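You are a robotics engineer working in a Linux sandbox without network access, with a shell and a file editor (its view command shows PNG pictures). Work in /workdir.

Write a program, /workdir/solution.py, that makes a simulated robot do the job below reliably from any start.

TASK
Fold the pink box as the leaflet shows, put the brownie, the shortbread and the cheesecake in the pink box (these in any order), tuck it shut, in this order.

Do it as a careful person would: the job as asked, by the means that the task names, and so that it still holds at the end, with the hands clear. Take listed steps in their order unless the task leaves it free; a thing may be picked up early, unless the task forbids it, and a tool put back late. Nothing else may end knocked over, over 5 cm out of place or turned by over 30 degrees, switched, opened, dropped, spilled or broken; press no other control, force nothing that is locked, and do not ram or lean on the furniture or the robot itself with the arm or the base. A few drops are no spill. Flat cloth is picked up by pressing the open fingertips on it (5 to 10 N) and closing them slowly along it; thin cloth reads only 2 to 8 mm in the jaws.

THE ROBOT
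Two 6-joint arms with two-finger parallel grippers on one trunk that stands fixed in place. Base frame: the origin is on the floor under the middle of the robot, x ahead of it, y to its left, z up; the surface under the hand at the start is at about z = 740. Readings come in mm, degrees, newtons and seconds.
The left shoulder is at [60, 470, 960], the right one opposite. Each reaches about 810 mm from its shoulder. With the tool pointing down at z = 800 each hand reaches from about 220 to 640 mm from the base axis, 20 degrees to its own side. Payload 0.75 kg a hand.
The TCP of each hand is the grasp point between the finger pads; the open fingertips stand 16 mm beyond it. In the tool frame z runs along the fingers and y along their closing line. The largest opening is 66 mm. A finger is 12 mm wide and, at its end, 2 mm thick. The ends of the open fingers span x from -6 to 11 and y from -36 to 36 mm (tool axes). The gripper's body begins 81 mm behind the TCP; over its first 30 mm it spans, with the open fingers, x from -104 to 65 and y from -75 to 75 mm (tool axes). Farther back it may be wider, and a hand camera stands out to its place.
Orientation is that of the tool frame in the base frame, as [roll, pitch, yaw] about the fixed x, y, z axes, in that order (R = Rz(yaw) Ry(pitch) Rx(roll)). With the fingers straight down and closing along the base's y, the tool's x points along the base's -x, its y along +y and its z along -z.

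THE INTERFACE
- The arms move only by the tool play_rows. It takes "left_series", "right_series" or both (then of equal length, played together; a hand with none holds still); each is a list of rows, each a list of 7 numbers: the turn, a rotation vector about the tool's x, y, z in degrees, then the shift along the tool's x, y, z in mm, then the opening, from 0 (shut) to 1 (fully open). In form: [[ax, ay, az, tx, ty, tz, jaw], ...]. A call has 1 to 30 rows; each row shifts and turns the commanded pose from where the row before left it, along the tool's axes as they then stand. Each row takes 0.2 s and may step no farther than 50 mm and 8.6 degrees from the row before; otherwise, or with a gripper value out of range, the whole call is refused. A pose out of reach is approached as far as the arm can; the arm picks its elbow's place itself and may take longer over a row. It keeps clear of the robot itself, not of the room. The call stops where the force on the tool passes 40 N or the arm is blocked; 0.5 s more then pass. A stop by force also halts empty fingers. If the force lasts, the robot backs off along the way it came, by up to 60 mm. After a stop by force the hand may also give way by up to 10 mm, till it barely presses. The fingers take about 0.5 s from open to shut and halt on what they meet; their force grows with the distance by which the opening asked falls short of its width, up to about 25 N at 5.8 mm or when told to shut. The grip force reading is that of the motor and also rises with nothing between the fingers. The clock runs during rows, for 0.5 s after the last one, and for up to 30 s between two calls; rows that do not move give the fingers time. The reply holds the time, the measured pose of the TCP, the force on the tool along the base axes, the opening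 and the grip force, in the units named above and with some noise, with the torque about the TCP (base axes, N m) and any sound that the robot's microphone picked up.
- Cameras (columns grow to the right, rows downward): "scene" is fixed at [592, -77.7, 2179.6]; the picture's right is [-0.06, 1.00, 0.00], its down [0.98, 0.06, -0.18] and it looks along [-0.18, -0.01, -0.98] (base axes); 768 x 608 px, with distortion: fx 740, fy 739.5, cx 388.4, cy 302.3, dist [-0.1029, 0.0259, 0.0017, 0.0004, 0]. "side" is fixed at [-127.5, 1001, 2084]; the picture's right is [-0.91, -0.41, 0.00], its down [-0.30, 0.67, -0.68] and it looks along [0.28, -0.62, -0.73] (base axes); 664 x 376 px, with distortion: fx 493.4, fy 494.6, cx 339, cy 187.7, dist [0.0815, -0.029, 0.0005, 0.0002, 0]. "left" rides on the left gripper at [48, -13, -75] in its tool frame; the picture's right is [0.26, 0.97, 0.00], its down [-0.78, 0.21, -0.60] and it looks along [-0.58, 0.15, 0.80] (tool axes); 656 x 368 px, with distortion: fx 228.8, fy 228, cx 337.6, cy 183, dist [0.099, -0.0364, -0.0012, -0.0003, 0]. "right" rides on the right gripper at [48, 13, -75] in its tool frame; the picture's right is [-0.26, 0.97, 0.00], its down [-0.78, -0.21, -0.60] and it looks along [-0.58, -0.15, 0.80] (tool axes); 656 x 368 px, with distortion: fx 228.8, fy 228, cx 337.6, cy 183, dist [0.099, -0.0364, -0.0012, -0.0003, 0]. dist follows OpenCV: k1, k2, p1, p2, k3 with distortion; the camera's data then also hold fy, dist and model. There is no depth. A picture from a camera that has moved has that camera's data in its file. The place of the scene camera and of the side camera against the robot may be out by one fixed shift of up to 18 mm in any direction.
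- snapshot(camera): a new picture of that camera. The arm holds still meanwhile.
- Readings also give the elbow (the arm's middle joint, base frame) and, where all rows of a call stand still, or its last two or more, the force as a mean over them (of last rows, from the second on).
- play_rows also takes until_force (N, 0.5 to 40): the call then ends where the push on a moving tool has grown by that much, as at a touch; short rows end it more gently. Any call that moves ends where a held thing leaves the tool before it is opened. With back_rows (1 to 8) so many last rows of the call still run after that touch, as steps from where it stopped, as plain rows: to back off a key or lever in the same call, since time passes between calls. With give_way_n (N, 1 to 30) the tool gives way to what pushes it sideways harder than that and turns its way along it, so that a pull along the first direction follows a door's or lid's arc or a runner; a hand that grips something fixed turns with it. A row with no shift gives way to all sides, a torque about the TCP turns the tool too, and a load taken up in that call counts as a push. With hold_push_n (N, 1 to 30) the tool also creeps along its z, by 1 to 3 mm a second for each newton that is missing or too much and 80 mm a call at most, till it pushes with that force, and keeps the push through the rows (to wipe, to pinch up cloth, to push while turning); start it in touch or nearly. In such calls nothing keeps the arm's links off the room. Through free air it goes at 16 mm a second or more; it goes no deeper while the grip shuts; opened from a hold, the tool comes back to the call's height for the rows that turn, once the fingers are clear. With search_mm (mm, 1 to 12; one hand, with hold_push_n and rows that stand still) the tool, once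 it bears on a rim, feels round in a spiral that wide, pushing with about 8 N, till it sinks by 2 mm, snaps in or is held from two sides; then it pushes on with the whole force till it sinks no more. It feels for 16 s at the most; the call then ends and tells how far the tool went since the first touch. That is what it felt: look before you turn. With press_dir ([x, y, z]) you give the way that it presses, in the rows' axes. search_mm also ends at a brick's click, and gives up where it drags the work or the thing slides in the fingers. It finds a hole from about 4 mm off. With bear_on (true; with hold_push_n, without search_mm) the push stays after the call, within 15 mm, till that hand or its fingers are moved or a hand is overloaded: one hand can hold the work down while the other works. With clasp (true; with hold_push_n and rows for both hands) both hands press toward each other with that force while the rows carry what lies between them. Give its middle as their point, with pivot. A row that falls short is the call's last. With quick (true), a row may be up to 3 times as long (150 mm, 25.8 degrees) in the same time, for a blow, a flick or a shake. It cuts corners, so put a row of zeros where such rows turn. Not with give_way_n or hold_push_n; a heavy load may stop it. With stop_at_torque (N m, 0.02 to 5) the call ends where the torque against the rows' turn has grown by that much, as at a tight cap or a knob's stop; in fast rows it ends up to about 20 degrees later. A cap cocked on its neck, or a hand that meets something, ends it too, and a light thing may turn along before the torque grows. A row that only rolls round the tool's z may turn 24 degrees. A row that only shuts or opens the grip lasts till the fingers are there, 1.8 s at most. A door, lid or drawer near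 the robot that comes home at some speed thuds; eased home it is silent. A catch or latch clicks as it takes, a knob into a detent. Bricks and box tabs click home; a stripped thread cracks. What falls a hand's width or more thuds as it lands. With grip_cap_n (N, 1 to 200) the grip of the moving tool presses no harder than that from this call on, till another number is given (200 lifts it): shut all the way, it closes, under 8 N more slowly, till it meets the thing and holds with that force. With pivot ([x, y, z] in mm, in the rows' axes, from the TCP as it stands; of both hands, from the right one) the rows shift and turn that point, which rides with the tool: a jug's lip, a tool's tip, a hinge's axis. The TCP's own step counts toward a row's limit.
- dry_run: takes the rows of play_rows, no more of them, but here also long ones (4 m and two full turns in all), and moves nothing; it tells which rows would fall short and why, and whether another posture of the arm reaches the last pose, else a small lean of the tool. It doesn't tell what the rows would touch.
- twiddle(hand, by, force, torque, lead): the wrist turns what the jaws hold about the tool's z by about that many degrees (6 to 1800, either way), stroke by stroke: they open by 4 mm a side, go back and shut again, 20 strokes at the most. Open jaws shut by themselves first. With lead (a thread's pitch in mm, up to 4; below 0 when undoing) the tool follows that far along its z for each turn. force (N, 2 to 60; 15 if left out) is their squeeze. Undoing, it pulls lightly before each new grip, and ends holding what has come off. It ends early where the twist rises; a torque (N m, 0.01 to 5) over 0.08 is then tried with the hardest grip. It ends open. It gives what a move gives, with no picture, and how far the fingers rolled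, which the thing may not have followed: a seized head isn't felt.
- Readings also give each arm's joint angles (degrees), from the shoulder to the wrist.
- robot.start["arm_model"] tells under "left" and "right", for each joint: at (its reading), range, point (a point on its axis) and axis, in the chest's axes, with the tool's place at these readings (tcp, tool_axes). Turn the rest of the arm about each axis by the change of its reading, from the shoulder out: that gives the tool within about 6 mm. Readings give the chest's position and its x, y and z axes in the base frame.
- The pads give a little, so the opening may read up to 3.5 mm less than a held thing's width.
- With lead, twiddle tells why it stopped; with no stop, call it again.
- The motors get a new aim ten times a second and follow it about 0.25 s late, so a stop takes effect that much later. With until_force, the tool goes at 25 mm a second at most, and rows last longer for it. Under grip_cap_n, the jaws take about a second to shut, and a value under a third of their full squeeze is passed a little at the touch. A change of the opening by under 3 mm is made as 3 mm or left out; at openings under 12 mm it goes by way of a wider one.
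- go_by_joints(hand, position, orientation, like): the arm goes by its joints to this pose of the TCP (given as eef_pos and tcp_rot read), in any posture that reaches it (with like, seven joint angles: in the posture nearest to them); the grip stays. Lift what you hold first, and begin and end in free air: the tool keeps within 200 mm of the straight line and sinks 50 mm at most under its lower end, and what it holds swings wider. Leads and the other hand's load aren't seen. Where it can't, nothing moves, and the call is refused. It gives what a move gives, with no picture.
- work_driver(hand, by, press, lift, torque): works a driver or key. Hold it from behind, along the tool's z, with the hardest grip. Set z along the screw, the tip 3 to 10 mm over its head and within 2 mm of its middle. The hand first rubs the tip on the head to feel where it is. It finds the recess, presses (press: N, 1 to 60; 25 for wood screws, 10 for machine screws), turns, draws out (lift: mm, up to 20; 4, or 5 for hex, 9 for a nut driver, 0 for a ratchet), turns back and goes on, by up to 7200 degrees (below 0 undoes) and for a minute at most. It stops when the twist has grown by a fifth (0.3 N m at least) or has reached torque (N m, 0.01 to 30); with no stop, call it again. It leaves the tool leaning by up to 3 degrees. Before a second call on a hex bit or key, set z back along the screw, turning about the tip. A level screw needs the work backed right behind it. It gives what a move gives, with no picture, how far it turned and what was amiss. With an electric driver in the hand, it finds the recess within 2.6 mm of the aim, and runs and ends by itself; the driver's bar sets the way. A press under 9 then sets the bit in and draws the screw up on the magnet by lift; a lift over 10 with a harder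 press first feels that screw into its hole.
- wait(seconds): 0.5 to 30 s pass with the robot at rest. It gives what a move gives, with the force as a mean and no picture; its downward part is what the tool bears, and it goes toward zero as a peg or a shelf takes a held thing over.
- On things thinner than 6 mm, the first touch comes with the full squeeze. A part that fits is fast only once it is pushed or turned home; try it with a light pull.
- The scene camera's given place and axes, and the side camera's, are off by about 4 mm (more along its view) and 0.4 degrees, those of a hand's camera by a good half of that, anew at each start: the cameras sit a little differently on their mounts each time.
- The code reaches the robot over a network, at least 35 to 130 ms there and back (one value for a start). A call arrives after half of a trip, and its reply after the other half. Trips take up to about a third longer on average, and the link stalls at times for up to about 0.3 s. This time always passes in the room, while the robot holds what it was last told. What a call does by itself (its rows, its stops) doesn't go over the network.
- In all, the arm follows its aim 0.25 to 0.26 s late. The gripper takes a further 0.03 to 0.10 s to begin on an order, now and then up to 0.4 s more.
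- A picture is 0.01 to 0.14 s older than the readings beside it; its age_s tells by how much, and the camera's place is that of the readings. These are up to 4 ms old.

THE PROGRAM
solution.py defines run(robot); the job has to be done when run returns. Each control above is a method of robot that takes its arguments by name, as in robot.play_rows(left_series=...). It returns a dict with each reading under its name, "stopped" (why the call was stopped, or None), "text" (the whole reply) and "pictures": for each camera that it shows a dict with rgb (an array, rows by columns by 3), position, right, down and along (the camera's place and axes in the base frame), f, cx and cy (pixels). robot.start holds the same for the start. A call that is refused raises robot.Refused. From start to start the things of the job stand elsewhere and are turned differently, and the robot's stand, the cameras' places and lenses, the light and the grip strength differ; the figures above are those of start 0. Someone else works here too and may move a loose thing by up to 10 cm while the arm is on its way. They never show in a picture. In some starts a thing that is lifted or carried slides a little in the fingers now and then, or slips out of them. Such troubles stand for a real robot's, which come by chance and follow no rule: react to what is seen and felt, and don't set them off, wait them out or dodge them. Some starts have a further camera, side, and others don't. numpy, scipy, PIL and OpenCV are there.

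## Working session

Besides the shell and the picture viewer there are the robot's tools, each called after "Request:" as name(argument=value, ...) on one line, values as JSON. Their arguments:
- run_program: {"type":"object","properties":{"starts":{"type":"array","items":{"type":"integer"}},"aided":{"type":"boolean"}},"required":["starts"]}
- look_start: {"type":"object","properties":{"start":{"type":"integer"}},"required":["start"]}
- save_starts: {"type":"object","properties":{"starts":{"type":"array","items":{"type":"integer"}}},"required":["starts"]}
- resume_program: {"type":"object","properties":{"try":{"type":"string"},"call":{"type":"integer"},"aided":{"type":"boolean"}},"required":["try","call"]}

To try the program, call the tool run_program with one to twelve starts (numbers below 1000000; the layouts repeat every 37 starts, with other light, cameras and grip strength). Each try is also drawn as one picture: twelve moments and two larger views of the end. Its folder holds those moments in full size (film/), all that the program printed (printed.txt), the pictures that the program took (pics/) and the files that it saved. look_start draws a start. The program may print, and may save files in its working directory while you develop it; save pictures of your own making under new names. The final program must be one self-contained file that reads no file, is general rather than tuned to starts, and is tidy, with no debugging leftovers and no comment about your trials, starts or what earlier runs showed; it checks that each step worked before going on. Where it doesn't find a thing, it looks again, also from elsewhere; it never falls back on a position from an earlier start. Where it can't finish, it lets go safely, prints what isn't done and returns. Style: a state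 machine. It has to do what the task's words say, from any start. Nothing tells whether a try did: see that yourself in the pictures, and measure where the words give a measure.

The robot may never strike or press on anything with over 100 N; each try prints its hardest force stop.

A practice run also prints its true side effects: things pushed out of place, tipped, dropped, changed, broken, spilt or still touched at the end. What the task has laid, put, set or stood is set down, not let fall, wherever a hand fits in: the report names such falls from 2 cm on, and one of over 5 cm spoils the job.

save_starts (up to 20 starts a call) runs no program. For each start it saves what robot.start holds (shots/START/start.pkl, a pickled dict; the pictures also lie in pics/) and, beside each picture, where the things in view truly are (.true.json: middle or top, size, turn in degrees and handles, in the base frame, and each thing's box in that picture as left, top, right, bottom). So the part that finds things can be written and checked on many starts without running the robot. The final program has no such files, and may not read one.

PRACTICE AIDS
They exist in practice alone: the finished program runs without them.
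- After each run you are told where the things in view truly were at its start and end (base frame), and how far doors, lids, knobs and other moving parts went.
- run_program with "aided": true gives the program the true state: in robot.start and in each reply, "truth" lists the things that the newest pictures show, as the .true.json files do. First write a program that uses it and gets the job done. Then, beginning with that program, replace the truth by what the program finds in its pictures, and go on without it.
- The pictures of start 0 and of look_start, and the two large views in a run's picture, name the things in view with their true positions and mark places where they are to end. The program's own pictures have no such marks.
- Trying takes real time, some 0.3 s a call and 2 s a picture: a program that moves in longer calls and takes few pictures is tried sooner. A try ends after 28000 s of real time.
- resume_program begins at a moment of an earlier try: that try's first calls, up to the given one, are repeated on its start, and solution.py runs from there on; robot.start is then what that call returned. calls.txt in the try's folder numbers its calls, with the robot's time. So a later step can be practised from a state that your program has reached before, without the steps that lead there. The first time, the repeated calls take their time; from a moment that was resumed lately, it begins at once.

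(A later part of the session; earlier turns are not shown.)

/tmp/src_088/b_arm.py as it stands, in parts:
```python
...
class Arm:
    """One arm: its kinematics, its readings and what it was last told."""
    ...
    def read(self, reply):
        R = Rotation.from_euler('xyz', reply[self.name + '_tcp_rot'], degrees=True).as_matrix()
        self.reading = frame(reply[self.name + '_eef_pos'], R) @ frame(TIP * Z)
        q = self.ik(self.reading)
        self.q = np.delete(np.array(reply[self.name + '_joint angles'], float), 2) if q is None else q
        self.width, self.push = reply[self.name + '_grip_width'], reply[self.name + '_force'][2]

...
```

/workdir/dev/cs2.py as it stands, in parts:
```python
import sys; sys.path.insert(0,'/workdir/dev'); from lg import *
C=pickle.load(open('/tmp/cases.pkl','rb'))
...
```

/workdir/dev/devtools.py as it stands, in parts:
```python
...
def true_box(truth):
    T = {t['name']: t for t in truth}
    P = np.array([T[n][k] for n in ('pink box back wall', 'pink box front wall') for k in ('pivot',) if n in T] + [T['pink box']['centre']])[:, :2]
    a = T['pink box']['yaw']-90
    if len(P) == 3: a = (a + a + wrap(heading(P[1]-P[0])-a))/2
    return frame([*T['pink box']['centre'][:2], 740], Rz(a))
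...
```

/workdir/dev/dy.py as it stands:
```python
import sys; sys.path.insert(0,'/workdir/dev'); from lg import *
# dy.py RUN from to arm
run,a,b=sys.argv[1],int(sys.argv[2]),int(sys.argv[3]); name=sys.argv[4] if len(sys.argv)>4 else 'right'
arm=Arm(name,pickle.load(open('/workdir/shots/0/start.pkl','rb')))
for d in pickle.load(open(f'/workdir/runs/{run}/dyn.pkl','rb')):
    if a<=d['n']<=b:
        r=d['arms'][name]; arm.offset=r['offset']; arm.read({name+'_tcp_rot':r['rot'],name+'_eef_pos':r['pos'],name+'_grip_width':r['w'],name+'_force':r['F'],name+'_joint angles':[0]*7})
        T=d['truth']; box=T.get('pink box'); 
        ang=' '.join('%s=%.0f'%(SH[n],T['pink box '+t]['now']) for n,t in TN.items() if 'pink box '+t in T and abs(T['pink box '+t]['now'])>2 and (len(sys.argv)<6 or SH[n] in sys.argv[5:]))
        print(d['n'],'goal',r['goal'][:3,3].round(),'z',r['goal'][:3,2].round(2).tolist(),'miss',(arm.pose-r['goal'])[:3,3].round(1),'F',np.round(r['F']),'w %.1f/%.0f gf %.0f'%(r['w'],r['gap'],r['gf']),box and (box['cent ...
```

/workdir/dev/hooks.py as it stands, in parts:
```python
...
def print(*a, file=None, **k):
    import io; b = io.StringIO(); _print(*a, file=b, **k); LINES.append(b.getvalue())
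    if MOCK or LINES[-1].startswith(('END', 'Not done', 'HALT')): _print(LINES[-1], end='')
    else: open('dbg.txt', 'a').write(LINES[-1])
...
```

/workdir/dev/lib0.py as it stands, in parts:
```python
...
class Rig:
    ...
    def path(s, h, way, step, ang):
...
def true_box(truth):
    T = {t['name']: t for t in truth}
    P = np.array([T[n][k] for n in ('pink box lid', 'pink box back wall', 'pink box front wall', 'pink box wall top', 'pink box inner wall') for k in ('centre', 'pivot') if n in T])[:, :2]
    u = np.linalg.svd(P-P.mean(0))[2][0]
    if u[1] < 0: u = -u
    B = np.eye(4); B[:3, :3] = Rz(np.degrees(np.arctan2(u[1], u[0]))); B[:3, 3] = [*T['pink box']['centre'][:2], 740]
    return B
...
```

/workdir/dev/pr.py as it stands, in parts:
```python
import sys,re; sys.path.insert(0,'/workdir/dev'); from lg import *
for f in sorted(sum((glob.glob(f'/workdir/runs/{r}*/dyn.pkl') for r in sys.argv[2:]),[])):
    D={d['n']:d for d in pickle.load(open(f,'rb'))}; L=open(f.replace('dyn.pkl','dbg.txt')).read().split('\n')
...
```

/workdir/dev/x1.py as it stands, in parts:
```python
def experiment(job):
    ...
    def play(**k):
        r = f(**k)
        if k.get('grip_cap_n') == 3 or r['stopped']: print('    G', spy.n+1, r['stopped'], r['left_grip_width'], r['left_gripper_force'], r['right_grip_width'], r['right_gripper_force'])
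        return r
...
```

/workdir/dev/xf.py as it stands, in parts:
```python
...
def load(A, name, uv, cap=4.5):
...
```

```bash
cd /workdir; sed -n '/Done: raise the inner/,/Done: lock/p' runs/088_start38/dbg.txt | cut -c1-170; python3 dev/dy.py 088_start38 484 531 left FW RIM IW ffe nfe | sed -e 's/goal.*miss/miss/' | cut -c1-150 | awk 'NR%2==0 || NR<16'; echo;  python3 dev/dy.py 088_start38 548 566 left FW RIM IW ffe nfe | sed -e 's/goal.*miss/miss/' | cut -c1-150
```

```text
Done: raise the inner wall
    look 452 front [ 360. -317.   91.] FW=1 
  > 452 1093s carry right far side -65 1.0 0 [421. -90.  90.] margin 31
    look 466 front [423. -91.  89.] FW=0 
  > 466 1129s lock_front margin 17
    look 536 front [ 424. -100.   89.] FW=52 RIM=43 ffe=82 ERR [-1.   1.1  0.6] ffe=-4 q0.76/288
  > 536 1341s lock_front margin 17
Trouble (lock the front wall): the inner wall did not roll over
    look 569 front [ 419. -101.   90.] FW=52 ERR [-1.3  0.9  0.7] ffe=-4 q0.79/285
  > 569 1440s lock_front margin 17
   !! 602 ['heard: click, click']
    look 614 front [416. -97.  89.] FW=90 RIM=83 IW=96 FS=89 ffe=90 NS=89 nfe=90 
Done: lock the front wall
484 miss [ 2.2  2.6 -1. ] F [-2.  5.  3.] w 66.0/66 gf 0 ([422.0, -95.0, 741.0], 179.0, 0) FW=90 RIM=5 IW=66 ffe=90 nfe=90
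485 miss [ 0.2 -4.5 13.1] F [-8. 13. 19.] w 31.2/24 gf 23 ([422.0, -96.0, 741.0], 180.0, 0) FW=91 RIM=9 IW=106 ffe=91 nfe=91
486 miss [ 0.5 -3.7 12.9] F [-9. 13. 19.] w 29.4/24 gf 17 ([422.0, -96.0, 741.0], 180.0, 0) FW=91 RIM=10 IW=109 ffe=91 nfe=91
487 miss [ 1.  -2.1  9.9] F [-6. 12. 18.] w 25.2/24 gf 8 ([422.0, -96.0, 741.0], 180.0, 0) FW=90 RIM=14 IW=115 ffe=91 nfe=91
488 miss [ 1.1 -5.2  8.7] F [-5.  3. 12.] w 19.0/0 gf 28 ([423.0, -96.0, 741.0], 180.0, 0) FW=90 RIM=24 IW=120 ffe=90 nfe=90
489 miss [ 1.1 -2.2  8.5] F [-7.  9. 12.] w 12.2/0 gf 25 ([423.0, -96.0, 741.0], 180.0, 0) FW=90 RIM=36 IW=125 ffe=90 nfe=90
490 miss [ 1.2 -1.8  8.4] F [-5.  8. 12.] w 11.4/0 gf 23 ([423.0, -97.0, 741.0], 180.0, 0) FW=90 RIM=39 IW=125 ffe=90 nfe=90
491 miss [ 1.3 -1.7  8.2] F [-6.  8. 12.] w 11.2/0 gf 22 ([423.0, -97.0, 741.0], 180.0, 0) FW=90 RIM=41 IW=125 ffe=90 nfe=90
492 miss [ 1.6 -1.8  8.2] F [-4.  8. 12.] w 10.9/0 gf 20 ([423.0, -97.0, 741.0], 180.0, 0) FW=90 RIM=43 IW=124 ffe=90 nfe=90
493 miss [ 1.7 -1.2  7.1] F [-3.  3. 12.] w 9.1/0 gf 33 ([423.0, -97.0, 741.0], 180.0, 0) FW=91 RIM=49 IW=124 ffe=90 nfe=90
494 miss [ 2.2 -0.1  2.6] F [-0. -0.  2.] w 8.3/0 gf 24 ([423.0, -97.0, 741.0], 180.0, 0) FW=91 RIM=56 IW=122 ffe=90 nfe=90
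495 miss [ 2.3 -2.   2.7] F [ 2. -3.  0.] w 8.1/0 gf 24 ([423.0, -100.0, 742.0], 179.0, 0) FW=91 RIM=57 IW=122 ffe=90 nfe=90
496 miss [ 2.3 -1.9  2.7] F [ 2. -2. -1.] w 8.1/0 gf 23 ([423.0, -100.0, 742.0], 179.0, 0) FW=90 RIM=58 IW=121 ffe=90 nfe=90
497 miss [ 2.3 -1.7  2.8] F [ 1. -2. -0.] w 8.1/0 gf 23 ([423.0, -100.0, 742.0], 179.0, 0) FW=90 RIM=58 IW=121 ffe=90 nfe=90
498 miss [ 2.3 -1.7  2.8] F [ 1. -1.  1.] w 8.1/0 gf 24 ([423.0, -100.0, 742.0], 179.0, 0) FW=90 RIM=58 IW=121 ffe=90 nfe=90
499 miss [ 2.3 -1.7  2.9] F [ 1. -2.  0.] w 8.1/0 gf 24 ([423.0, -100.0, 742.0], 179.0, 0) FW=90 RIM=58 IW=121 ffe=90 nfe=90
501 miss [ 2.3 -1.7  2.9] F [ 2. -1. -1.] w 8.1/0 gf 24 ([423.0, -100.0, 742.0], 179.0, 0) FW=90 RIM=58 IW=121 ffe=90 nfe=90
503 miss [ 2.4 -1.6  2.9] F [ 1. -1. -0.] w 8.1/0 gf 24 ([423.0, -100.0, 742.0], 179.0, 0) FW=90 RIM=59 IW=121 ffe=90 nfe=90
505 miss [ 2.4 -1.6  3. ] F [ 0. -1. -0.] w 8.1/0 gf 24 ([423.0, -100.0, 742.0], 179.0, 0) FW=90 RIM=59 IW=121 ffe=90 nfe=90
507 miss [ 2.9 -1.1  3.2] F [ 0. -1.  0.] w 8.1/0 gf 24 ([423.0, -100.0, 743.0], 179.0, 1) FW=90 RIM=59 IW=120 ffe=90 nfe=90
509 miss [ 3.4 -0.1  2.4] F [ 2. -0. -0.] w 8.1/0 gf 24 ([423.0, -99.0, 743.0], 179.0, 1) FW=90 RIM=60 IW=119 ffe=90 nfe=90
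511 miss [3.5 0.1 2.4] F [1. 1. 0.] w 8.1/0 gf 24 ([423.0, -99.0, 743.0], 179.0, 1) FW=90 RIM=60 IW=119 ffe=90 nfe=90
513 miss [3.5 0.  2.4] F [ 1. -1.  1.] w 8.1/0 gf 24 ([423.0, -98.0, 743.0], 179.0, 1) FW=90 RIM=61 IW=119 ffe=90 nfe=90
515 miss [3.5 0.  2.4] F [ 1. -0.  1.] w 8.1/0 gf 24 ([423.0, -98.0, 742.0], 179.0, 1) FW=90 RIM=61 IW=119 ffe=90 nfe=90
517 miss [3.5 0.  2.4] F [ 1. -1.  0.] w 8.1/0 gf 24 ([423.0, -98.0, 742.0], 179.0, 0) FW=90 RIM=61 IW=119 ffe=90 nfe=90
519 miss [3.5 0.  2.4] F [ 2.  1. -0.] w 8.1/0 gf 23 ([423.0, -98.0, 742.0], 179.0, 0) FW=90 RIM=61 IW=118 ffe=90 nfe=90
521 miss [3.5 0.  2.4] F [0. 0. 0.] w 8.1/0 gf 24 ([423.0, -98.0, 742.0], 179.0, 0) FW=90 RIM=61 IW=118 ffe=90 nfe=90
523 miss [3.4 0.  2.4] F [ 2. -0.  0.] w 8.1/0 gf 23 ([423.0, -98.0, 742.0], 179.0, 0) FW=90 RIM=61 IW=118 ffe=90 nfe=90
525 miss [3.5 0.1 2.4] F [ 0. -0.  0.] w 8.1/0 gf 24 ([424.0, -98.0, 742.0], 179.0, 0) FW=90 RIM=62 IW=118 ffe=90 nfe=90
527 miss [ 3.  -0.1  3.8] F [-1.  2. -0.] w 66.0/66 gf 0 ([424.0, -98.0, 742.0], 179.0, 0) FW=90 RIM=82 IW=74 ffe=90 nfe=90
529 miss [ 2.6 -0.8 -0.6] F [ 0. -0. -3.] w 66.0/66 gf 0 ([422.0, -104.0, 741.0], 179.0, 0) FW=52 RIM=43 IW=68 ffe=82 nfe=82
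531 miss [ 4.9 -0.9  0.6] F [-6. 10. -2.] w 66.0/66 gf 0 ([422.0, -104.0, 741.0], 179.0, 0) FW=52 RIM=43 IW=68 ffe=82 nfe=82

548 miss [-1.4 -0.3 -1. ] F [-6. 12.  4.] w 66.0/66 gf 0 ([422.0, -104.0, 741.0], 179.0, 0) FW=91 RIM=38 IW=65 ffe=95 nfe=96
549 miss [ 0.2  0.5 -0.6] F [-2.  3.  2.] w 66.0/66 gf 0 ([423.0, -105.0, 741.0], 179.0, 0) FW=90 RIM=38 IW=65 ffe=93 nfe=93
550 miss [-1.  -5.1  1.9] F [-1.  4.  8.] w 33.3/24 gf 2 ([423.0, -105.0, 741.0], 179.0, 0) FW=90 RIM=36 IW=96 ffe=91 nfe=91
551 miss [-1.3 -3.1 -2.9] F [0. 2. 5.] w 29.9/24 gf 2 ([423.0, -105.0, 741.0], 179.0, 0) FW=88 RIM=44 IW=98 ffe=89 nfe=89
552 miss [-3.  -5.7 -2.5] F [-2.  3.  2.] w 26.0/0 gf 2 ([423.0, -104.0, 741.0], 179.0, 0) FW=89 RIM=49 IW=102 ffe=89 nfe=89
553 miss [-2.9 -3.8 -3.3] F [-1.  1.  2.] w 19.5/0 gf 4 ([423.0, -104.0, 741.0], 179.0, 0) FW=89 RIM=53 IW=107 ffe=90 nfe=90
554 miss [-2.7 -2.3 -4.6] F [-1.  2.  2.] w 16.1/0 gf 3 ([423.0, -104.0, 741.0], 179.0, 0) FW=89 RIM=57 IW=110 ffe=90 nfe=90
555 miss [-2.7 -2.1 -4.9] F [-2.  2.  3.] w 15.6/0 gf 2 ([423.0, -104.0, 741.0], 179.0, 0) FW=89 RIM=58 IW=109 ffe=90 nfe=90
556 miss [-2.7 -0.7 -5.1] F [-3.  5.  4.] w 12.5/0 gf 3 ([423.0, -104.0, 741.0], 179.0, 0) FW=90 RIM=60 IW=113 ffe=90 nfe=90
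557 miss [-2.7 -0.7 -5.1] F [-3.  4.  4.] w 12.5/0 gf 3 ([423.0, -104.0, 741.0], 179.0, 0) FW=90 RIM=60 IW=113 ffe=90 nfe=90
558 miss [-0.4 -0.2 -5.2] F [ 5. -8. -2.] w 65.8/66 gf 0 ([423.0, -104.0, 741.0], 179.0, 0) FW=52 RIM=42 IW=69 ffe=82 nfe=83
559 miss [ 0.3 -2.1  0.7] F [-2.  3.  0.] w 65.8/66 gf 0 ([423.0, -104.0, 741.0], 179.0, 0) FW=52 RIM=42 IW=69 ffe=82 nfe=83
560 miss [-0.5 -0.2 -4.9] F [ 0. -1. -4.] w 65.8/66 gf 0 ([423.0, -104.0, 741.0], 179.0, 0) FW=52 RIM=42 IW=69 ffe=82 nfe=83
561 miss [ 0.4 -0.1  0.8] F [-0.  0. -3.] w 65.8/66 gf 0 ([418.0, -104.0, 741.0], 180.0, 0) FW=52 RIM=42 IW=69 ffe=82 nfe=82
562 miss [ 1.1 -0.1  1.9] F [-0. -1. -3.] w 65.8/66 gf 0 ([417.0, -104.0, 741.0], 180.0, 0) FW=52 RIM=42 IW=69 ffe=82 nfe=82
563 miss [ 1.5 -0.4  3.3] F [ 0. -1. -3.] w 65.8/66 gf 0 ([417.0, -104.0, 741.0], 180.0, 0) FW=52 RIM=42 IW=69 ffe=82 nfe=82
564 miss [ 2.4 -1.3  3.6] F [-6.  9. -2.] w 65.8/66 gf 0 ([417.0, -104.0, 741.0], 180.0, 0) FW=52 RIM=42 IW=69 ffe=82 nfe=82
566 miss [-0.3  0.7 -2.2] F [ 8. -8.  0.] w 65.8/66 gf 0 ([417.0, -104.0, 741.0], 180.0, 0) FW=52 RIM=42 IW=69 ffe=82 nfe=82
```

```bash
cd /workdir; python3 dev/dy.py 088_start38 503 528 right FW RIM IW | cut -c1-190 | awk 'NR%2==1'; echo; python3 dev/dy.py 088_start38 585 606 left FW RIM IW | sed -e 's/goal.*miss/miss/' | cut -c1-150 | awk 'NR%2==1';  python3 dev/dy.py 088_start38 598 604 right FW RIM IW | cut -c1-190; grep -h -A3 'lock_front' runs/088_start*/dbg.txt | grep -E 'lock_front|heard' | awk '{printf "%s ", $2} /heard/{print $0}' | cut -c1-80
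```

```text
503 goal [471.  12. 810.] z [-0.0, 0.87, -0.48] miss [ 1.  -0.8  1. ] F [ 0. -0.  2.] w 0.0/0 gf 26 ([423.0, -100.0, 742.0], 179.0, 0) FW=90 RIM=59 IW=121
505 goal [471.  12. 810.] z [-0.0, 0.87, -0.48] miss [ 1.  -0.7 -0. ] F [2. 2. 2.] w 0.0/0 gf 26 ([423.0, -100.0, 742.0], 179.0, 0) FW=90 RIM=59 IW=121
507 goal [471.  12. 797.] z [-0.0, 0.87, -0.48] miss [-0.9  0.3 -1.8] F [-5. -6. 11.] w 0.0/0 gf 25 ([423.0, -100.0, 743.0], 179.0, 1) FW=90 RIM=59 IW=120
509 goal [471.  12. 792.] z [-0.0, 0.87, -0.48] miss [-0.6  1.2  3.2] F [-4. -3. 24.] w 0.0/0 gf 26 ([423.0, -99.0, 743.0], 179.0, 1) FW=90 RIM=60 IW=119
511 goal [471.  12. 792.] z [-0.0, 0.87, -0.48] miss [-0.5  1.5  3.2] F [-3. -2. 24.] w 0.0/0 gf 25 ([423.0, -99.0, 743.0], 179.0, 1) FW=90 RIM=60 IW=119
513 goal [471.  12. 791.] z [-0.0, 0.87, -0.48] miss [-0.6  2.   3.9] F [-5. -5. 28.] w 0.0/0 gf 25 ([423.0, -98.0, 743.0], 179.0, 1) FW=90 RIM=61 IW=119
515 goal [471.  12. 792.] z [-0.0, 0.87, -0.48] miss [-0.6  2.   2.9] F [ 2. -0. 28.] w 0.0/0 gf 25 ([423.0, -98.0, 742.0], 179.0, 1) FW=90 RIM=61 IW=119
517 goal [471.  12. 792.] z [-0.0, 0.87, -0.48] miss [-0.6  2.1  2.9] F [ 0. -1. 28.] w 0.0/0 gf 25 ([423.0, -98.0, 742.0], 179.0, 0) FW=90 RIM=61 IW=119
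519 goal [471.  12. 791.] z [-0.0, 0.87, -0.48] miss [-0.6  2.2  3.9] F [-4. -5. 29.] w 0.0/0 gf 25 ([423.0, -98.0, 742.0], 179.0, 0) FW=90 RIM=61 IW=118
521 goal [471.  12. 792.] z [-0.0, 0.87, -0.48] miss [-0.7  2.2  2.9] F [ 0. -1. 28.] w 0.0/0 gf 25 ([423.0, -98.0, 742.0], 179.0, 0) FW=90 RIM=61 IW=118
523 goal [471.  12. 792.] z [-0.0, 0.87, -0.48] miss [-0.7  2.2  2.9] F [ 1. -0. 27.] w 0.0/0 gf 25 ([423.0, -98.0, 742.0], 179.0, 0) FW=90 RIM=61 IW=118
525 goal [471.  12. 791.] z [-0.0, 0.87, -0.48] miss [-0.6  2.4  3.9] F [-4. -4. 28.] w 0.0/0 gf 25 ([424.0, -98.0, 742.0], 179.0, 0) FW=90 RIM=62 IW=118
527 goal [471.  12. 791.] z [-0.0, 0.87, -0.48] miss [-0.2  1.6  1.9] F [-2. -3. 27.] w 0.0/0 gf 26 ([424.0, -98.0, 742.0], 179.0, 0) FW=90 RIM=82 IW=74

585 miss [ 0.7  1.3 -7.2] F [1. 0. 3.] w 24.2/24 gf 1 ([417.0, -104.0, 741.0], 180.0, 0) FW=89 RIM=53 IW=101
587 miss [ 1.8  5.1 -8.7] F [ 3. -6. -0.] w 8.3/0 gf 34 ([417.0, -102.0, 742.0], 179.0, 0) FW=90 RIM=74 IW=106
589 miss [ 2.2  4.9 -8.1] F [ 4. -5. -0.] w 8.3/0 gf 33 ([417.0, -102.0, 742.0], 179.0, 0) FW=90 RIM=74 IW=107
591 miss [ 2.3  5.2 -6.6] F [ 3. -4. -2.] w 8.3/0 gf 33 ([417.0, -102.0, 743.0], 179.0, 1) FW=90 RIM=73 IW=107
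593 miss [ 2.2  5.2 -6.4] F [ 2. -3. -2.] w 8.3/0 gf 33 ([417.0, -102.0, 743.0], 179.0, 1) FW=90 RIM=73 IW=107
595 miss [ 2.4  4.9 -6.1] F [ 1. -2. -2.] w 8.3/0 gf 33 ([417.0, -102.0, 743.0], 179.0, 1) FW=90 RIM=73 IW=107
597 miss [ 2.3  4.9 -5.8] F [ 2. -3. -2.] w 8.3/0 gf 33 ([417.0, -102.0, 744.0], 179.0, 1) FW=90 RIM=73 IW=107
599 miss [ 1.   5.4 -6.2] F [ 0.  0. -5.] w 8.3/0 gf 33 ([415.0, -102.0, 743.0], 179.0, 1) FW=90 RIM=73 IW=107
601 miss [ 0.9  6.7 -8.7] F [ 1.  1. -5.] w 9.1/0 gf 8 ([415.0, -101.0, 742.0], 179.0, 0) FW=90 RIM=78 IW=103
603 miss [ 0.8  7.3 -8.7] F [ 2.  0. -5.] w 9.4/0 gf 4 ([414.0, -101.0, 742.0], 179.0, 0) FW=90 RIM=80 IW=100
605 miss [ 1.   7.1 -8.3] F [-0.  0. -1.] w 65.8/66 gf 0 ([415.0, -101.0, 742.0], 179.0, 0) FW=90 RIM=82 IW=97
598 goal [467.   3. 797.] z [-0.0, 0.87, -0.48] miss [ 0.1  0.2 -1.5] F [-4. -3.  8.] w 0.0/0 gf 25 ([415.0, -103.0, 743.0], 179.0, 1) FW=90 RIM=73 IW=107
599 goal [467.   3. 792.] z [-0.0, 0.87, -0.48] miss [0.5 0.6 3.2] F [-6. -6. 22.] w 0.0/0 gf 26 ([415.0, -102.0, 743.0], 179.0, 1) FW=90 RIM=73 IW=107
600 goal [467.   3. 792.] z [-0.0, 0.87, -0.48] miss [-0.2  1.4  2.4] F [-5. -4. 21.] w 0.0/0 gf 26 ([415.0, -101.0, 742.0], 179.0, 0) FW=90 RIM=74 IW=106
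601 goal [467.   3. 792.] z [-0.0, 0.87, -0.48] miss [-0.3  1.6  1.9] F [-4. -4. 20.] w 0.0/0 gf 26 ([415.0, -101.0, 742.0], 179.0, 0) FW=90 RIM=78 IW=103
602 goal [467.   3. 792.] z [-0.0, 0.87, -0.48] miss [-0.4  1.8  1.4] F [-3. -3. 20.] w 0.0/0 gf 26 ([415.0, -101.0, 742.0], 179.0, 0) FW=90 RIM=80 IW=100
603 goal [467.   3. 792.] z [-0.0, 0.87, -0.48] miss [-0.3  2.   1.5] F [-3. -3. 20.] w 0.0/0 gf 26 ([414.0, -101.0, 742.0], 179.0, 0) FW=90 RIM=80 IW=100
604 goal [467.   3. 791.] z [-0.0, 0.87, -0.48] miss [-0.2  1.9  2.4] F [ 2. -2. 25.] w 0.0/0 gf 25 ([415.0, -101.0, 742.0], 179.0, 0) FW=90 RIM=80 IW=100
466 536 569 602    !! 602 ['heard: click, click']
520 564    !! 564 ['heard: click, click']
521 567    !! 567 ['heard: click, click']
525 569    !! 569 ['heard: click, click']
471 517    !! 517 ['heard: click, click']
508 552    !! 552 ['heard: click, click']
526 573    !! 573 ['heard: click, click']
449 492    !! 492 ['heard: click, click']
464 512    !! 512 ['heard: click, click']
516 559    !! 559 ['heard: click, click']
```

```bash
cd /workdir; cat > dev/lk.py <<'E'
import sys,re; sys.path.insert(0,'/workdir/dev'); from lg import *
arm=Arm('left',pickle.load(open('/workdir/shots/0/start.pkl','rb')))
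for f in sorted(sum((glob.glob(f'/workdir/runs/{r}*/dyn.pkl') for r in sys.argv[1:]),[])):
    D={d['n']:d for d in pickle.load(open(f,'rb'))}; L=open(f.replace('dyn.pkl','dbg.txt')).read().split('\n')
    for i,l in enumerate(L):
        m=re.match(r'\s*> (\d+) \d+s lock_front',l)
        if m:
            n0=int(m.group(1)); nx=next((x for x in L[i+1:] if 'look' in x),''); n1=int(nx.split()[1]) if nx else n0+70; out=[]; last=None
            for n in range(n0+1,n1):
                d=D.get(n); T=d and d['truth']; r=d and d['arms']['left']
                if d and 'pink box inner wall' in T and 'pink box wall top' in T and T['pink box front wall']['now']>85 and r['w']<60:
                    arm.offset=r['offset']; arm.read({'left_tcp_rot':r['rot'],'left_eef_pos':r['pos'],'left_grip_width':r['w'],'left_force':r['F'],'left_joint angles':[0]*7})
                    s=(round(r['w']),round(r['gf']/4),round(T['pink box wall top']['now']/4))
                    if s!=last: out.append('%.0f/%.0fN/%.0f+%.0f/z%.0f'%(r['w'],r['gf'],T['pink box wall top']['now'],T['pink box inner wall']['now'],(arm.pose-r['goal'])[2,3]))
                    last=s
            print(f.split('/')[-2][2:].replace('_start',':'),' '.join(out[:4]+['..']+out[-3:] if len(out)>8 else out),'OK' if any('click' in x for x in L[i+1:i+3]) else 'FAIL')
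E
python3 dev/lk.py 086 088
```

```text
6:10 27/12N/14+114/z7 26/11N/14+115/z7 25/5N/13+119/z6 19/17N/23+124/z5 .. 9/5N/64+115/z3 9/3N/70+109/z3 9/4N/81+99/z3 OK
6:17 27/12N/9+112/z11 26/12N/9+112/z11 25/6N/11+117/z9 20/18N/20+122/z8 15/18N/25+127/z8 14/17N/27+127/z8 FAIL
6:17 30/14N/13+106/z11 25/4N/21+113/z6 18/17N/30+119/z5 12/21N/41+124/z5 .. 9/5N/62+118/z1 9/3N/67+113/z1 9/4N/80+100/z1 OK
6:19 32/27N/-0+105/z18 29/16N/3+106/z17 22/25N/18+122/z5 13/33N/36+126/z4 .. 9/8N/61+118/z-2 9/4N/67+113/z-2 9/5N/80+100/z-2 OK
6:24 32/19N/2+105/z16 25/5N/15+122/z3 13/26N/38+125/z2 8/33N/58+122/z-0 .. 9/12N/80+101/z-4 9/7N/80+101/z-5 9/4N/80+101/z-5 OK
6:26 34/30N/0+100/z20 31/24N/1+101/z20 25/11N/13+120/z7 17/22N/27+124/z6 .. 9/7N/61+118/z-1 9/4N/65+114/z-0 9/5N/80+100/z-1 OK
6:30 26/12N/10+115/z10 21/22N/16+120/z8 14/28N/29+125/z7 12/20N/38+125/z7 .. 9/7N/63+117/z2 9/4N/67+112/z2 9/5N/80+100/z2 OK
6:31 35/32N/-0+100/z17 32/24N/0+103/z17 25/6N/13+118/z7 16/23N/28+124/z6 .. 9/7N/61+118/z-1 9/4N/65+114/z-1 9/5N/80+100/z-1 OK
6:4 31/13N/5+108/z14 27/9N/8+118/z9 21/16N/19+121/z7 16/20N/25+127/z7 14/18N/29+127/z7 13/18N/31+127/z7 13/15N/35+127/z6 FAIL
6:4 25/4N/26+110/z5 25/2N/26+118/z-1 13/20N/42+124/z-2 8/19N/57+122/z-3 .. 9/11N/80+100/z-2 9/9N/80+100/z-2 9/4N/80+100/z-2 OK
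8:38 31/23N/9+106/z13 29/17N/10+109/z13 25/8N/14+115/z10 19/28N/24+120/z9 .. 9/33N/49+124/z7 8/24N/56+122/z3 8/23N/58+121/z3 FAIL
8:38 33/2N/36+96/z2 30/2N/44+98/z-3 26/2N/49+102/z-3 20/4N/53+107/z-3 16/3N/57+110/z-5 16/2N/58+109/z-5 12/3N/60+113/z-5 FAIL
8:38 24/2N/50+102/z-3 24/2N/52+101/z-6 8/24N/75+105/z-9 8/34N/74+106/z-9 9/14N/74+106/z-8 9/8N/78+103/z-9 9/7N/80+100/z-9 9/4N/80+100/z-9 OK
8:41 30/24N/15+112/z6 26/16N/18+115/z5 25/6N/17+120/z4 14/23N/34+125/z3 .. 9/7N/62+118/z-0 9/5N/69+111/z-0 9/5N/81+100/z-0 OK
8:46 27/15N/17+112/z7 25/5N/18+119/z4 15/19N/34+125/z3 8/27N/57+122/z0 .. 9/7N/63+117/z-5 9/5N/70+110/z-5 9/5N/81+100/z-5 OK
8:50 31/21N/10+108/z12 27/18N/11+112/z11 21/22N/19+120/z7 13/28N/34+125/z6 .. 9/8N/61+118/z-1 9/5N/67+113/z-1 9/5N/80+100/z-1 OK
8:52 32/22N/9+105/z13 30/14N/9+108/z13 25/9N/13+116/z10 18/26N/26+120/z9 .. 9/8N/61+118/z3 9/5N/68+112/z3 9/5N/80+100/z2 OK
8:53 26/16N/11+113/z11 26/9N/11+115/z10 25/6N/14+118/z8 16/19N/28+124/z7 .. 9/7N/63+117/z-0 9/5N/68+112/z-0 9/5N/80+100/z-0 OK
8:54 29/18N/14+110/z8 26/15N/14+114/z7 25/7N/14+119/z6 15/22N/30+125/z5 .. 9/8N/62+118/z-1 9/4N/66+114/z-1 9/5N/80+100/z-1 OK
8:65 27/15N/17+114/z7 25/6N/15+118/z6 16/23N/30+125/z5 9/32N/51+124/z5 .. 9/12N/80+100/z3 9/8N/81+100/z3 9/4N/81+100/z3 OK
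8:66 27/12N/10+112/z12 25/8N/11+117/z9 19/26N/24+121/z8 11/27N/39+125/z8 .. 9/12N/80+100/z5 9/10N/80+100/z5 9/4N/80+100/z5 OK
8:77 30/24N/12+110/z9 25/7N/17+119/z5 12/33N/39+125/z3 8/33N/58+121/z1 .. 9/7N/61+118/z-2 9/4N/65+115/z-2 9/5N/80+100/z-2 OK
```

```bash
cd /workdir; wc -l src/*.py; cat src/h_job.py
```

```text
  121 src/a_geometry.py
  250 src/b_arm.py
  106 src/c_box.py
  160 src/d_sight.py
  229 src/d_tfit.py
  192 src/e_eyes.py
  177 src/f_motion.py
  484 src/g_strokes.py
  301 src/h_job.py
 2020 total


# ------------------------------------------------------------------------------------------------ the job
# Where the arms work best on each part: the middle of the base (x, y), and where and how the hand meets the crease.
Fold = namedtuple('Fold', 'station along side goal top')
FOLDS = {'far side': Fold((325, -200), -55, 1, 79, 140), 'near side': Fold((460, -200), -55, -1, 79, 140),
         'inner': Fold((362, -290), 0, -1, 60, 140), 'far wing': Fold((345, -20), -245, 1, 87, 138),
         'flap': Fold((365, -25), 0, 1, 53, 110), 'near wing': Fold((460, -30), -240, -1, 87, 138)}
TURN_STATION, EAR_STATION, LOCK_STATION = (395, -85), (380, -225), (385, -90)
LID_STATION, FILL_STATION = (400, -15), (370, 20)
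SIDES = 'far side', 'near side'
KEEP_CLEAR = 190                                # cakes must lie beyond this y while the box is folded
SHELF = {'cheesecake': (33, -39), 'shortbread': (33, 39), 'brownie': (-30, 8)}         # their places in the box
ENOUGH, AMPLE = 5, 16                           # margins of a rehearsal


class Job:
    """The state machine. A state's method returns True when its step is seen to be done; otherwise it has made one
    stroke toward that and is entered again."""

    def __init__(self, robot):
        self.rig, self.room = Rig(robot), Room()
        self.left, self.right = self.rig.arms
        self.eyes = Eyes(self.rig, self.room)
        self.visits, self.strokes, self.locked = Counter(), Counter(), False
        ears = ['far back ear', 'near back ear', 'near front ear', 'far front ear']
        self.states = {
            'survey the table': self.eyes.survey,
            'calibrate the arms': self.eyes.calibrate,
            'set the cakes aside': self.set_cakes_aside,
            'lay the blank straight': self.lay_straight,
            **{'raise the ' + name: partial(self.raise_panel, name) for name in SIDES},
            **{'turn in the ' + name: partial(self.turn_in, name) for name in ears},
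            'raise the inner wall': partial(self.raise_panel, 'inner'),
            'lock the front wall': self.lock,
            **{'raise the ' + name: partial(self.raise_panel, name) for name in ('far wing', 'flap', 'near wing')},
            **{'square the ' + name: partial(self.square, name) for name in ears[1::-1]},
            'raise the back wall': self.raise_back,
            **{'put in the ' + name: partial(self.put_in, name) for name in CAKES},
            'tuck the box shut': self.shut}
        self.state = next(iter(self.states))

    def run(self):
        names = list(self.states)
        while self.state and self.visits[self.state] < 24:
            self.visits[self.state] += 1
            try:
                if self.states[self.state]():
                    print('Done:', self.state)
                    self.state = dict(zip(names, names[1:])).get(self.state)
            except (Trouble, self.rig.robot.Refused) as trouble:
                print('Trouble (%s): %s' % (self.state, trouble))
                self.recover()
        self.recover(park=True)
        if self.state:
            print('Not done:', ', '.join(names[names.index(self.state):]))

    def recover(self, park=False):
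        """Each hand lets go and draws back into free air."""
        for arm in self.rig.arms:
            try:
                if clearance(self.room, obstacles(self.rig, self.room, arm), arm.pose, arm.width) < 30:
                    gap, back = min(WIDE, arm.width + 22) if arm.width > .8 else 0, arm.pose @ frame(-45 * Z)
                    self.rig.move({arm: [Point(arm.pose, gap)]}, step=8, rest=3, grip=FIRM)
                    self.rig.move({arm: [back, raised(back, 25)]}, step=10, rest=2)
                    arm.resume()
                if park:
                    self.eyes.park(arm)
            except (Trouble, self.rig.robot.Refused) as trouble:
                print('Trouble in drawing back: %s' % trouble)

    def look(self, arm, name, along=0.):
        self.eyes.look(arm, name, along)
        if self.locked and self.room.angles['front'] < 75:
            self.state = 'lock the front wall'
            raise Trouble('the front wall has come open')

    # -------------------------------------------------------------------------------------------- choosing strokes
    def rehearse(self, stroke, place, cake=None):
        rehearsal = Rehearsal(self.rig, self.room, place, cake)
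        stroke(rehearsal)
        return rehearsal

    def choose(self, strokes, place):
        """The first of these strokes that has ample room with the box at `place`, or else the one with most."""
        best = (-np.inf, None)
        for stroke in strokes:
            best = max(best, (self.rehearse(stroke, place).margin, stroke), key=lambda choice: choice[0])
            if best[0] >= AMPLE:
                break
        return best

    def off_leaflet(self, place):
        return self.room.off_leaflet(apply(place, card_points(self.room.angles)))

    def perform(self, stroke, place, cake=None):
        first = self.rehearse(stroke, place, cake).arms[0]
        self.eyes.park(self.rig.other(first))
        stroke(Performance(self.rig, self.room, place))

    def walls(self):
        return [name for name in SIDES if self.room.angles[name] > 60]

    def stationed(self, strokes, station):
        """The stroke to make if the box stands well for it; otherwise the box is moved and None is returned.
        The box can be turned only by a wall."""
        margin, stroke = self.choose(strokes, self.room.box)
        margin = min(margin, self.off_leaflet(self.room.box) + 4)
        turn = 90 if self.walls() else place_of(self.room.box)[2]
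        astray = place_of(self.room.box) - (*station, turn)
        if margin >= ENOUGH and norm(astray[:2]) < (45 if margin >= AMPLE else 35) and abs(wrap(astray[2])) < 9:
            return stroke
        best = (-np.inf, None)
        for shift in sorted(product(range(-72, 73, 12), repeat=2), key=norm):
            place = on_table(*np.add(station, shift), turn)
            if AMPLE - norm(shift) / 8 > best[0]:
                room = min(AMPLE, self.choose(strokes, place)[0], self.off_leaflet(place))
                best = max(best, (room - norm(shift) / 8, place), key=lambda choice: choice[0])
        astray = place_of(inv(best[1]) @ self.room.box)
        if abs(astray[2]) < 8 and norm(astray[:2]) < (25 if margin >= ENOUGH else 7) and margin > -3:
            return stroke
        self.move_box(best[1])
        return None

    def move_box(self, to):
        flat = self.room.angles['back'] < 15
        ways = [partial(carry, arm=arm, name=name, along=along, side=FOLDS[name].side * arm.side, lean=lean, to=to)
                for arm in self.rig.arms[::-1 if flat else 1] for name in self.walls()[::-1]
                for lean in (0, 12, 25) for along in ((-40, -65, 0) if flat else (30,))]
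        if flat and (not ways or norm((to - self.room.box)[:3, 3]) > 30):
            shifted = frame(to[:3, 3], self.room.box[:3, :3])
            ways += [partial(drag, spot=spot, looks=looks, lean=lean, to=shifted)
                     for lean, looks in ((0, -90), (20, -30), (35, -45)) for spot in ((-50, -15), (-50, 25))]
        margin, stroke = self.choose(ways, self.room.box)
        if margin < -3:
            raise Trouble('the box cannot be moved')
        self.perform(stroke, self.room.box)

    def work(self, strokes, station, expect):
        """Makes one of the strokes, or first moves the box. `expect` holds the angles that it should leave."""
        stroke = self.stationed(strokes, station)
        if stroke:
            self.strokes[self.state] += 1
            try:
                self.perform(stroke, self.room.box)
            finally:
                self.room.expected = expect

    def reached(self, angle, goal, usual):
        """A crease that stays short of its goal after the usual number of strokes is let off a little."""
        return angle >= goal - 2 * max(0, self.strokes[self.state] + 1 - usual)

    # -------------------------------------------------------------------------------------------- folding
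    def lay_straight(self):
        self.look(self.right, 'base')
        if self.reached(-abs(wrap(place_of(self.room.box)[2] - 90)), -6, 2):
            return True
        self.work([partial(swivel, lean=lean) for lean in (32, 20)], TURN_STATION, {})

    def raise_panel(self, name):
        fold = FOLDS[name]
        self.look(self.right, name, fold.along)
        angle = self.room.angles[name] + (self.room.angles['rim'] if name == 'inner' else 0)
        if angle > 45 and self.reached(angle, fold.goal, 7 if 'wing' in name else 4):
            return True
        where, made = dict(name=name, along=fold.along, side=fold.side), self.strokes[self.state]
        if angle < (20 if made < 3 else 27 if made % 2 else 11):          # a stubborn edge gets both strokes by turns
            strokes, expect = [partial(prise, **where)], {name: 22}
        elif 'wing' in name and angle > 55:
            strokes, expect = [partial(flatten, **where)], {name: 90}
        else:
            strokes = [partial(scoop, slant=slant, top=fold.top, **where) for slant in (32, 43, 55)]
            expect = {'inner': 60, 'rim': 4} if name == 'inner' else {name: sprung(fold.top) - 2}
        self.work([partial(stroke, lean=lean) for stroke in strokes for lean in (0, 8, 16)], fold.station, expect)

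    @staticmethod
    def ear_strokes(name, top):
        return [partial(turn_ear, name=name, flip=flip, slant=slant, top=top)
                for slant in (0, 8, -8, 16, -16) for flip in (1, -1)]

    def turn_in(self, name):
        self.look(self.right, name)
        if self.reached(self.room.angles[name], 72, 2):
            return True
        self.work(self.ear_strokes(name, 143), EAR_STATION, {name: 80})

    def square(self, name):
        """The back wall closes over the back ears only if they stand square."""
        self.look(self.right, name)
        if self.reached(self.room.angles[name], 86.5, 2):
            return True
        self.work([partial(steadied, stroke=stroke, across=-42 if 'near' in name else 42)
                   for stroke in self.ear_strokes(name, 154)], LID_STATION, {name: 90})

    def lock(self):
        self.locked = False
        self.look(self.left if self.room.box[1, 3] > LOCK_STATION[1] - 50 else self.right, 'front')
        strokes = self.strokes[self.state]
        if self.room.angles['front'] < 75:
            self.rig.clicks = 0
            self.work([lock_front], LOCK_STATION, {**ROLLED, 'near side': 88, 'far side': 88})
        elif self.rig.clicks < 2 and strokes < 7:
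            self.work([partial(press_rim, along=(0, 45, -45)[strokes % 3])], LOCK_STATION, {})
        else:
            self.locked = True
        return self.locked

    def raise_back(self):
        self.look(self.right, 'lid')
        back, lid = self.room.angles['back'], self.room.angles['lid']
        if back + lid > 24:
            return True
        if lid_point(back, lid)[1] < 11:
            stroke, expect = lift_lid, {'back': 8, 'lid': -2}
        else:
            stroke, expect = raise_back, {'back': 35, 'lid': -1}
        self.work([partial(steadied, stroke=stroke, across=0)], LID_STATION, expect)

    # -------------------------------------------------------------------------------------------- the cakes
    def cake_strokes(self, name, arm, places, most=np.inf):
        """Yields (awkwardness, stroke) for each way to take a cake to the first of `places(grasp)` that has room."""
        cake = self.room.cakes[name]
        for awkwardness, grasp, gap in cake_grasps(name):
            if awkwardness > most:
                return
            stroke = partial(move_cake, arm=arm, name=name, grasp=grasp, gap=gap)
            if arm.room(cake @ grasp) > 1 and self.rehearse(partial(stroke, to=cake), cake, name).margin > 4:
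                for to in places:
                    if self.rehearse(partial(stroke, to=to), cake, name).margin > 4:
                        yield awkwardness, partial(stroke, to=to)
                        break

    def handy(self, name):
        return any(self.cake_strokes(name, self.left, [self.room.cakes[name]], most=15))

    def set_aside(self, name):
        """The stroke that takes a cake to free table near the left arm, or at least nearer, and its awkwardness."""
        cake, others = self.room.cakes[name], np.vstack([self.room.cake_points(but=name), self.eyes.blank_points()])
        for rank, (arm, ys) in enumerate(((self.left, range(KEEP_CLEAR + 20, 400, 20)), (self.right, range(-60, 60, 20)))):
            outward = heading(cake[:3, 3] - arm.shoulder)
            spots = [np.array([x, y, TABLE]) for x, y in product(range(340, 560, 20), ys)]
            spots = [spot for spot in spots if norm((others - spot)[:, :2], axis=1).min() > 72]
            near = cake[:3, 3] if arm is self.left else self.left.shoulder
            spots.sort(key=lambda spot: norm(spot - near) + 1500 * self.eyes.cluttered(spot))
            places = [frame(spot, Rz(heading(spot - arm.shoulder) - outward) @ cake[:3, :3]) for spot in spots[:25]]
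            for awkwardness, stroke in self.cake_strokes(name, arm, places):
                return awkwardness + 200 * rank, stroke
            nearer = frame(Rz(outward) @ (-60, 0, 0)) @ cake
            for hook in cake_hooks(name, outward - place_of(cake)[2]):
                stroke = partial(draw_cake, arm=arm, name=name, hook=hook, to=nearer)
                if norm(cake[:3, 3] - arm.shoulder) > 600 and self.rehearse(stroke, cake, name).margin > 4:
                    return 100 + 200 * rank, stroke
        return np.inf, None

    def make_cake_stroke(self, name, stroke):
        if stroke is None:
            raise Trouble('the %s cannot be taken' % name)
        self.perform(stroke, self.room.cakes[name], name)
        self.room.cakes[name] = stroke.keywords['to']

    def set_cakes_aside(self):
        todo = [name for name, cake in self.room.cakes.items() if cake[1, 3] < KEEP_CLEAR or not self.handy(name)]
        if not todo:
            return True
        name = min(todo, key=lambda name: self.set_aside(name)[0])
        self.eyes.look_at_cake(name)
        self.make_cake_stroke(name, self.set_aside(name)[1])
        self.eyes.look_at_cake(name, close=False)

    def inside(self, name):
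        return abs(apply(inv(self.room.box) @ self.room.cakes[name], shell(cake_block(name), 100))[:, :2]).max() < 82

    def put_in(self, name):
        self.look(self.left, 'base')
        if not self.stationed([partial(brace_front)], FILL_STATION):
            return False
        self.eyes.look_at_cake(name, close=not self.inside(name))
        if self.inside(name):
            return True
        places = [self.room.box @ frame((*SHELF[name], CARD), Rz(turn))
                  for turn in (range(0, 360, 90) if name == 'brownie' else (90, 270))]
        stroke = next(self.cake_strokes(name, self.left, places, most=30), None) or self.set_aside(name)
        self.make_cake_stroke(name, stroke[1])

    # -------------------------------------------------------------------------------------------- closing
    def shut(self):
        self.look(self.left, 'flap')
        angles = self.room.angles
        down = angles['back'] + angles['lid']
        if down > 177 or (down > 172 and self.strokes[self.state] > 3):
            return True
        if down > 166:
            self.work([press_lid], FILL_STATION, {'back': 89, 'lid': 91, 'flap': 87})
        elif down > 80:
            self.work([tuck], np.add(FILL_STATION, (0, 25)), {'back': 87, 'lid': 86, 'flap': 90})
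        else:
            self.work([bend_lid], FILL_STATION, {'back': 53, 'lid': 47})


def run(robot):
    Job(robot).run()
```

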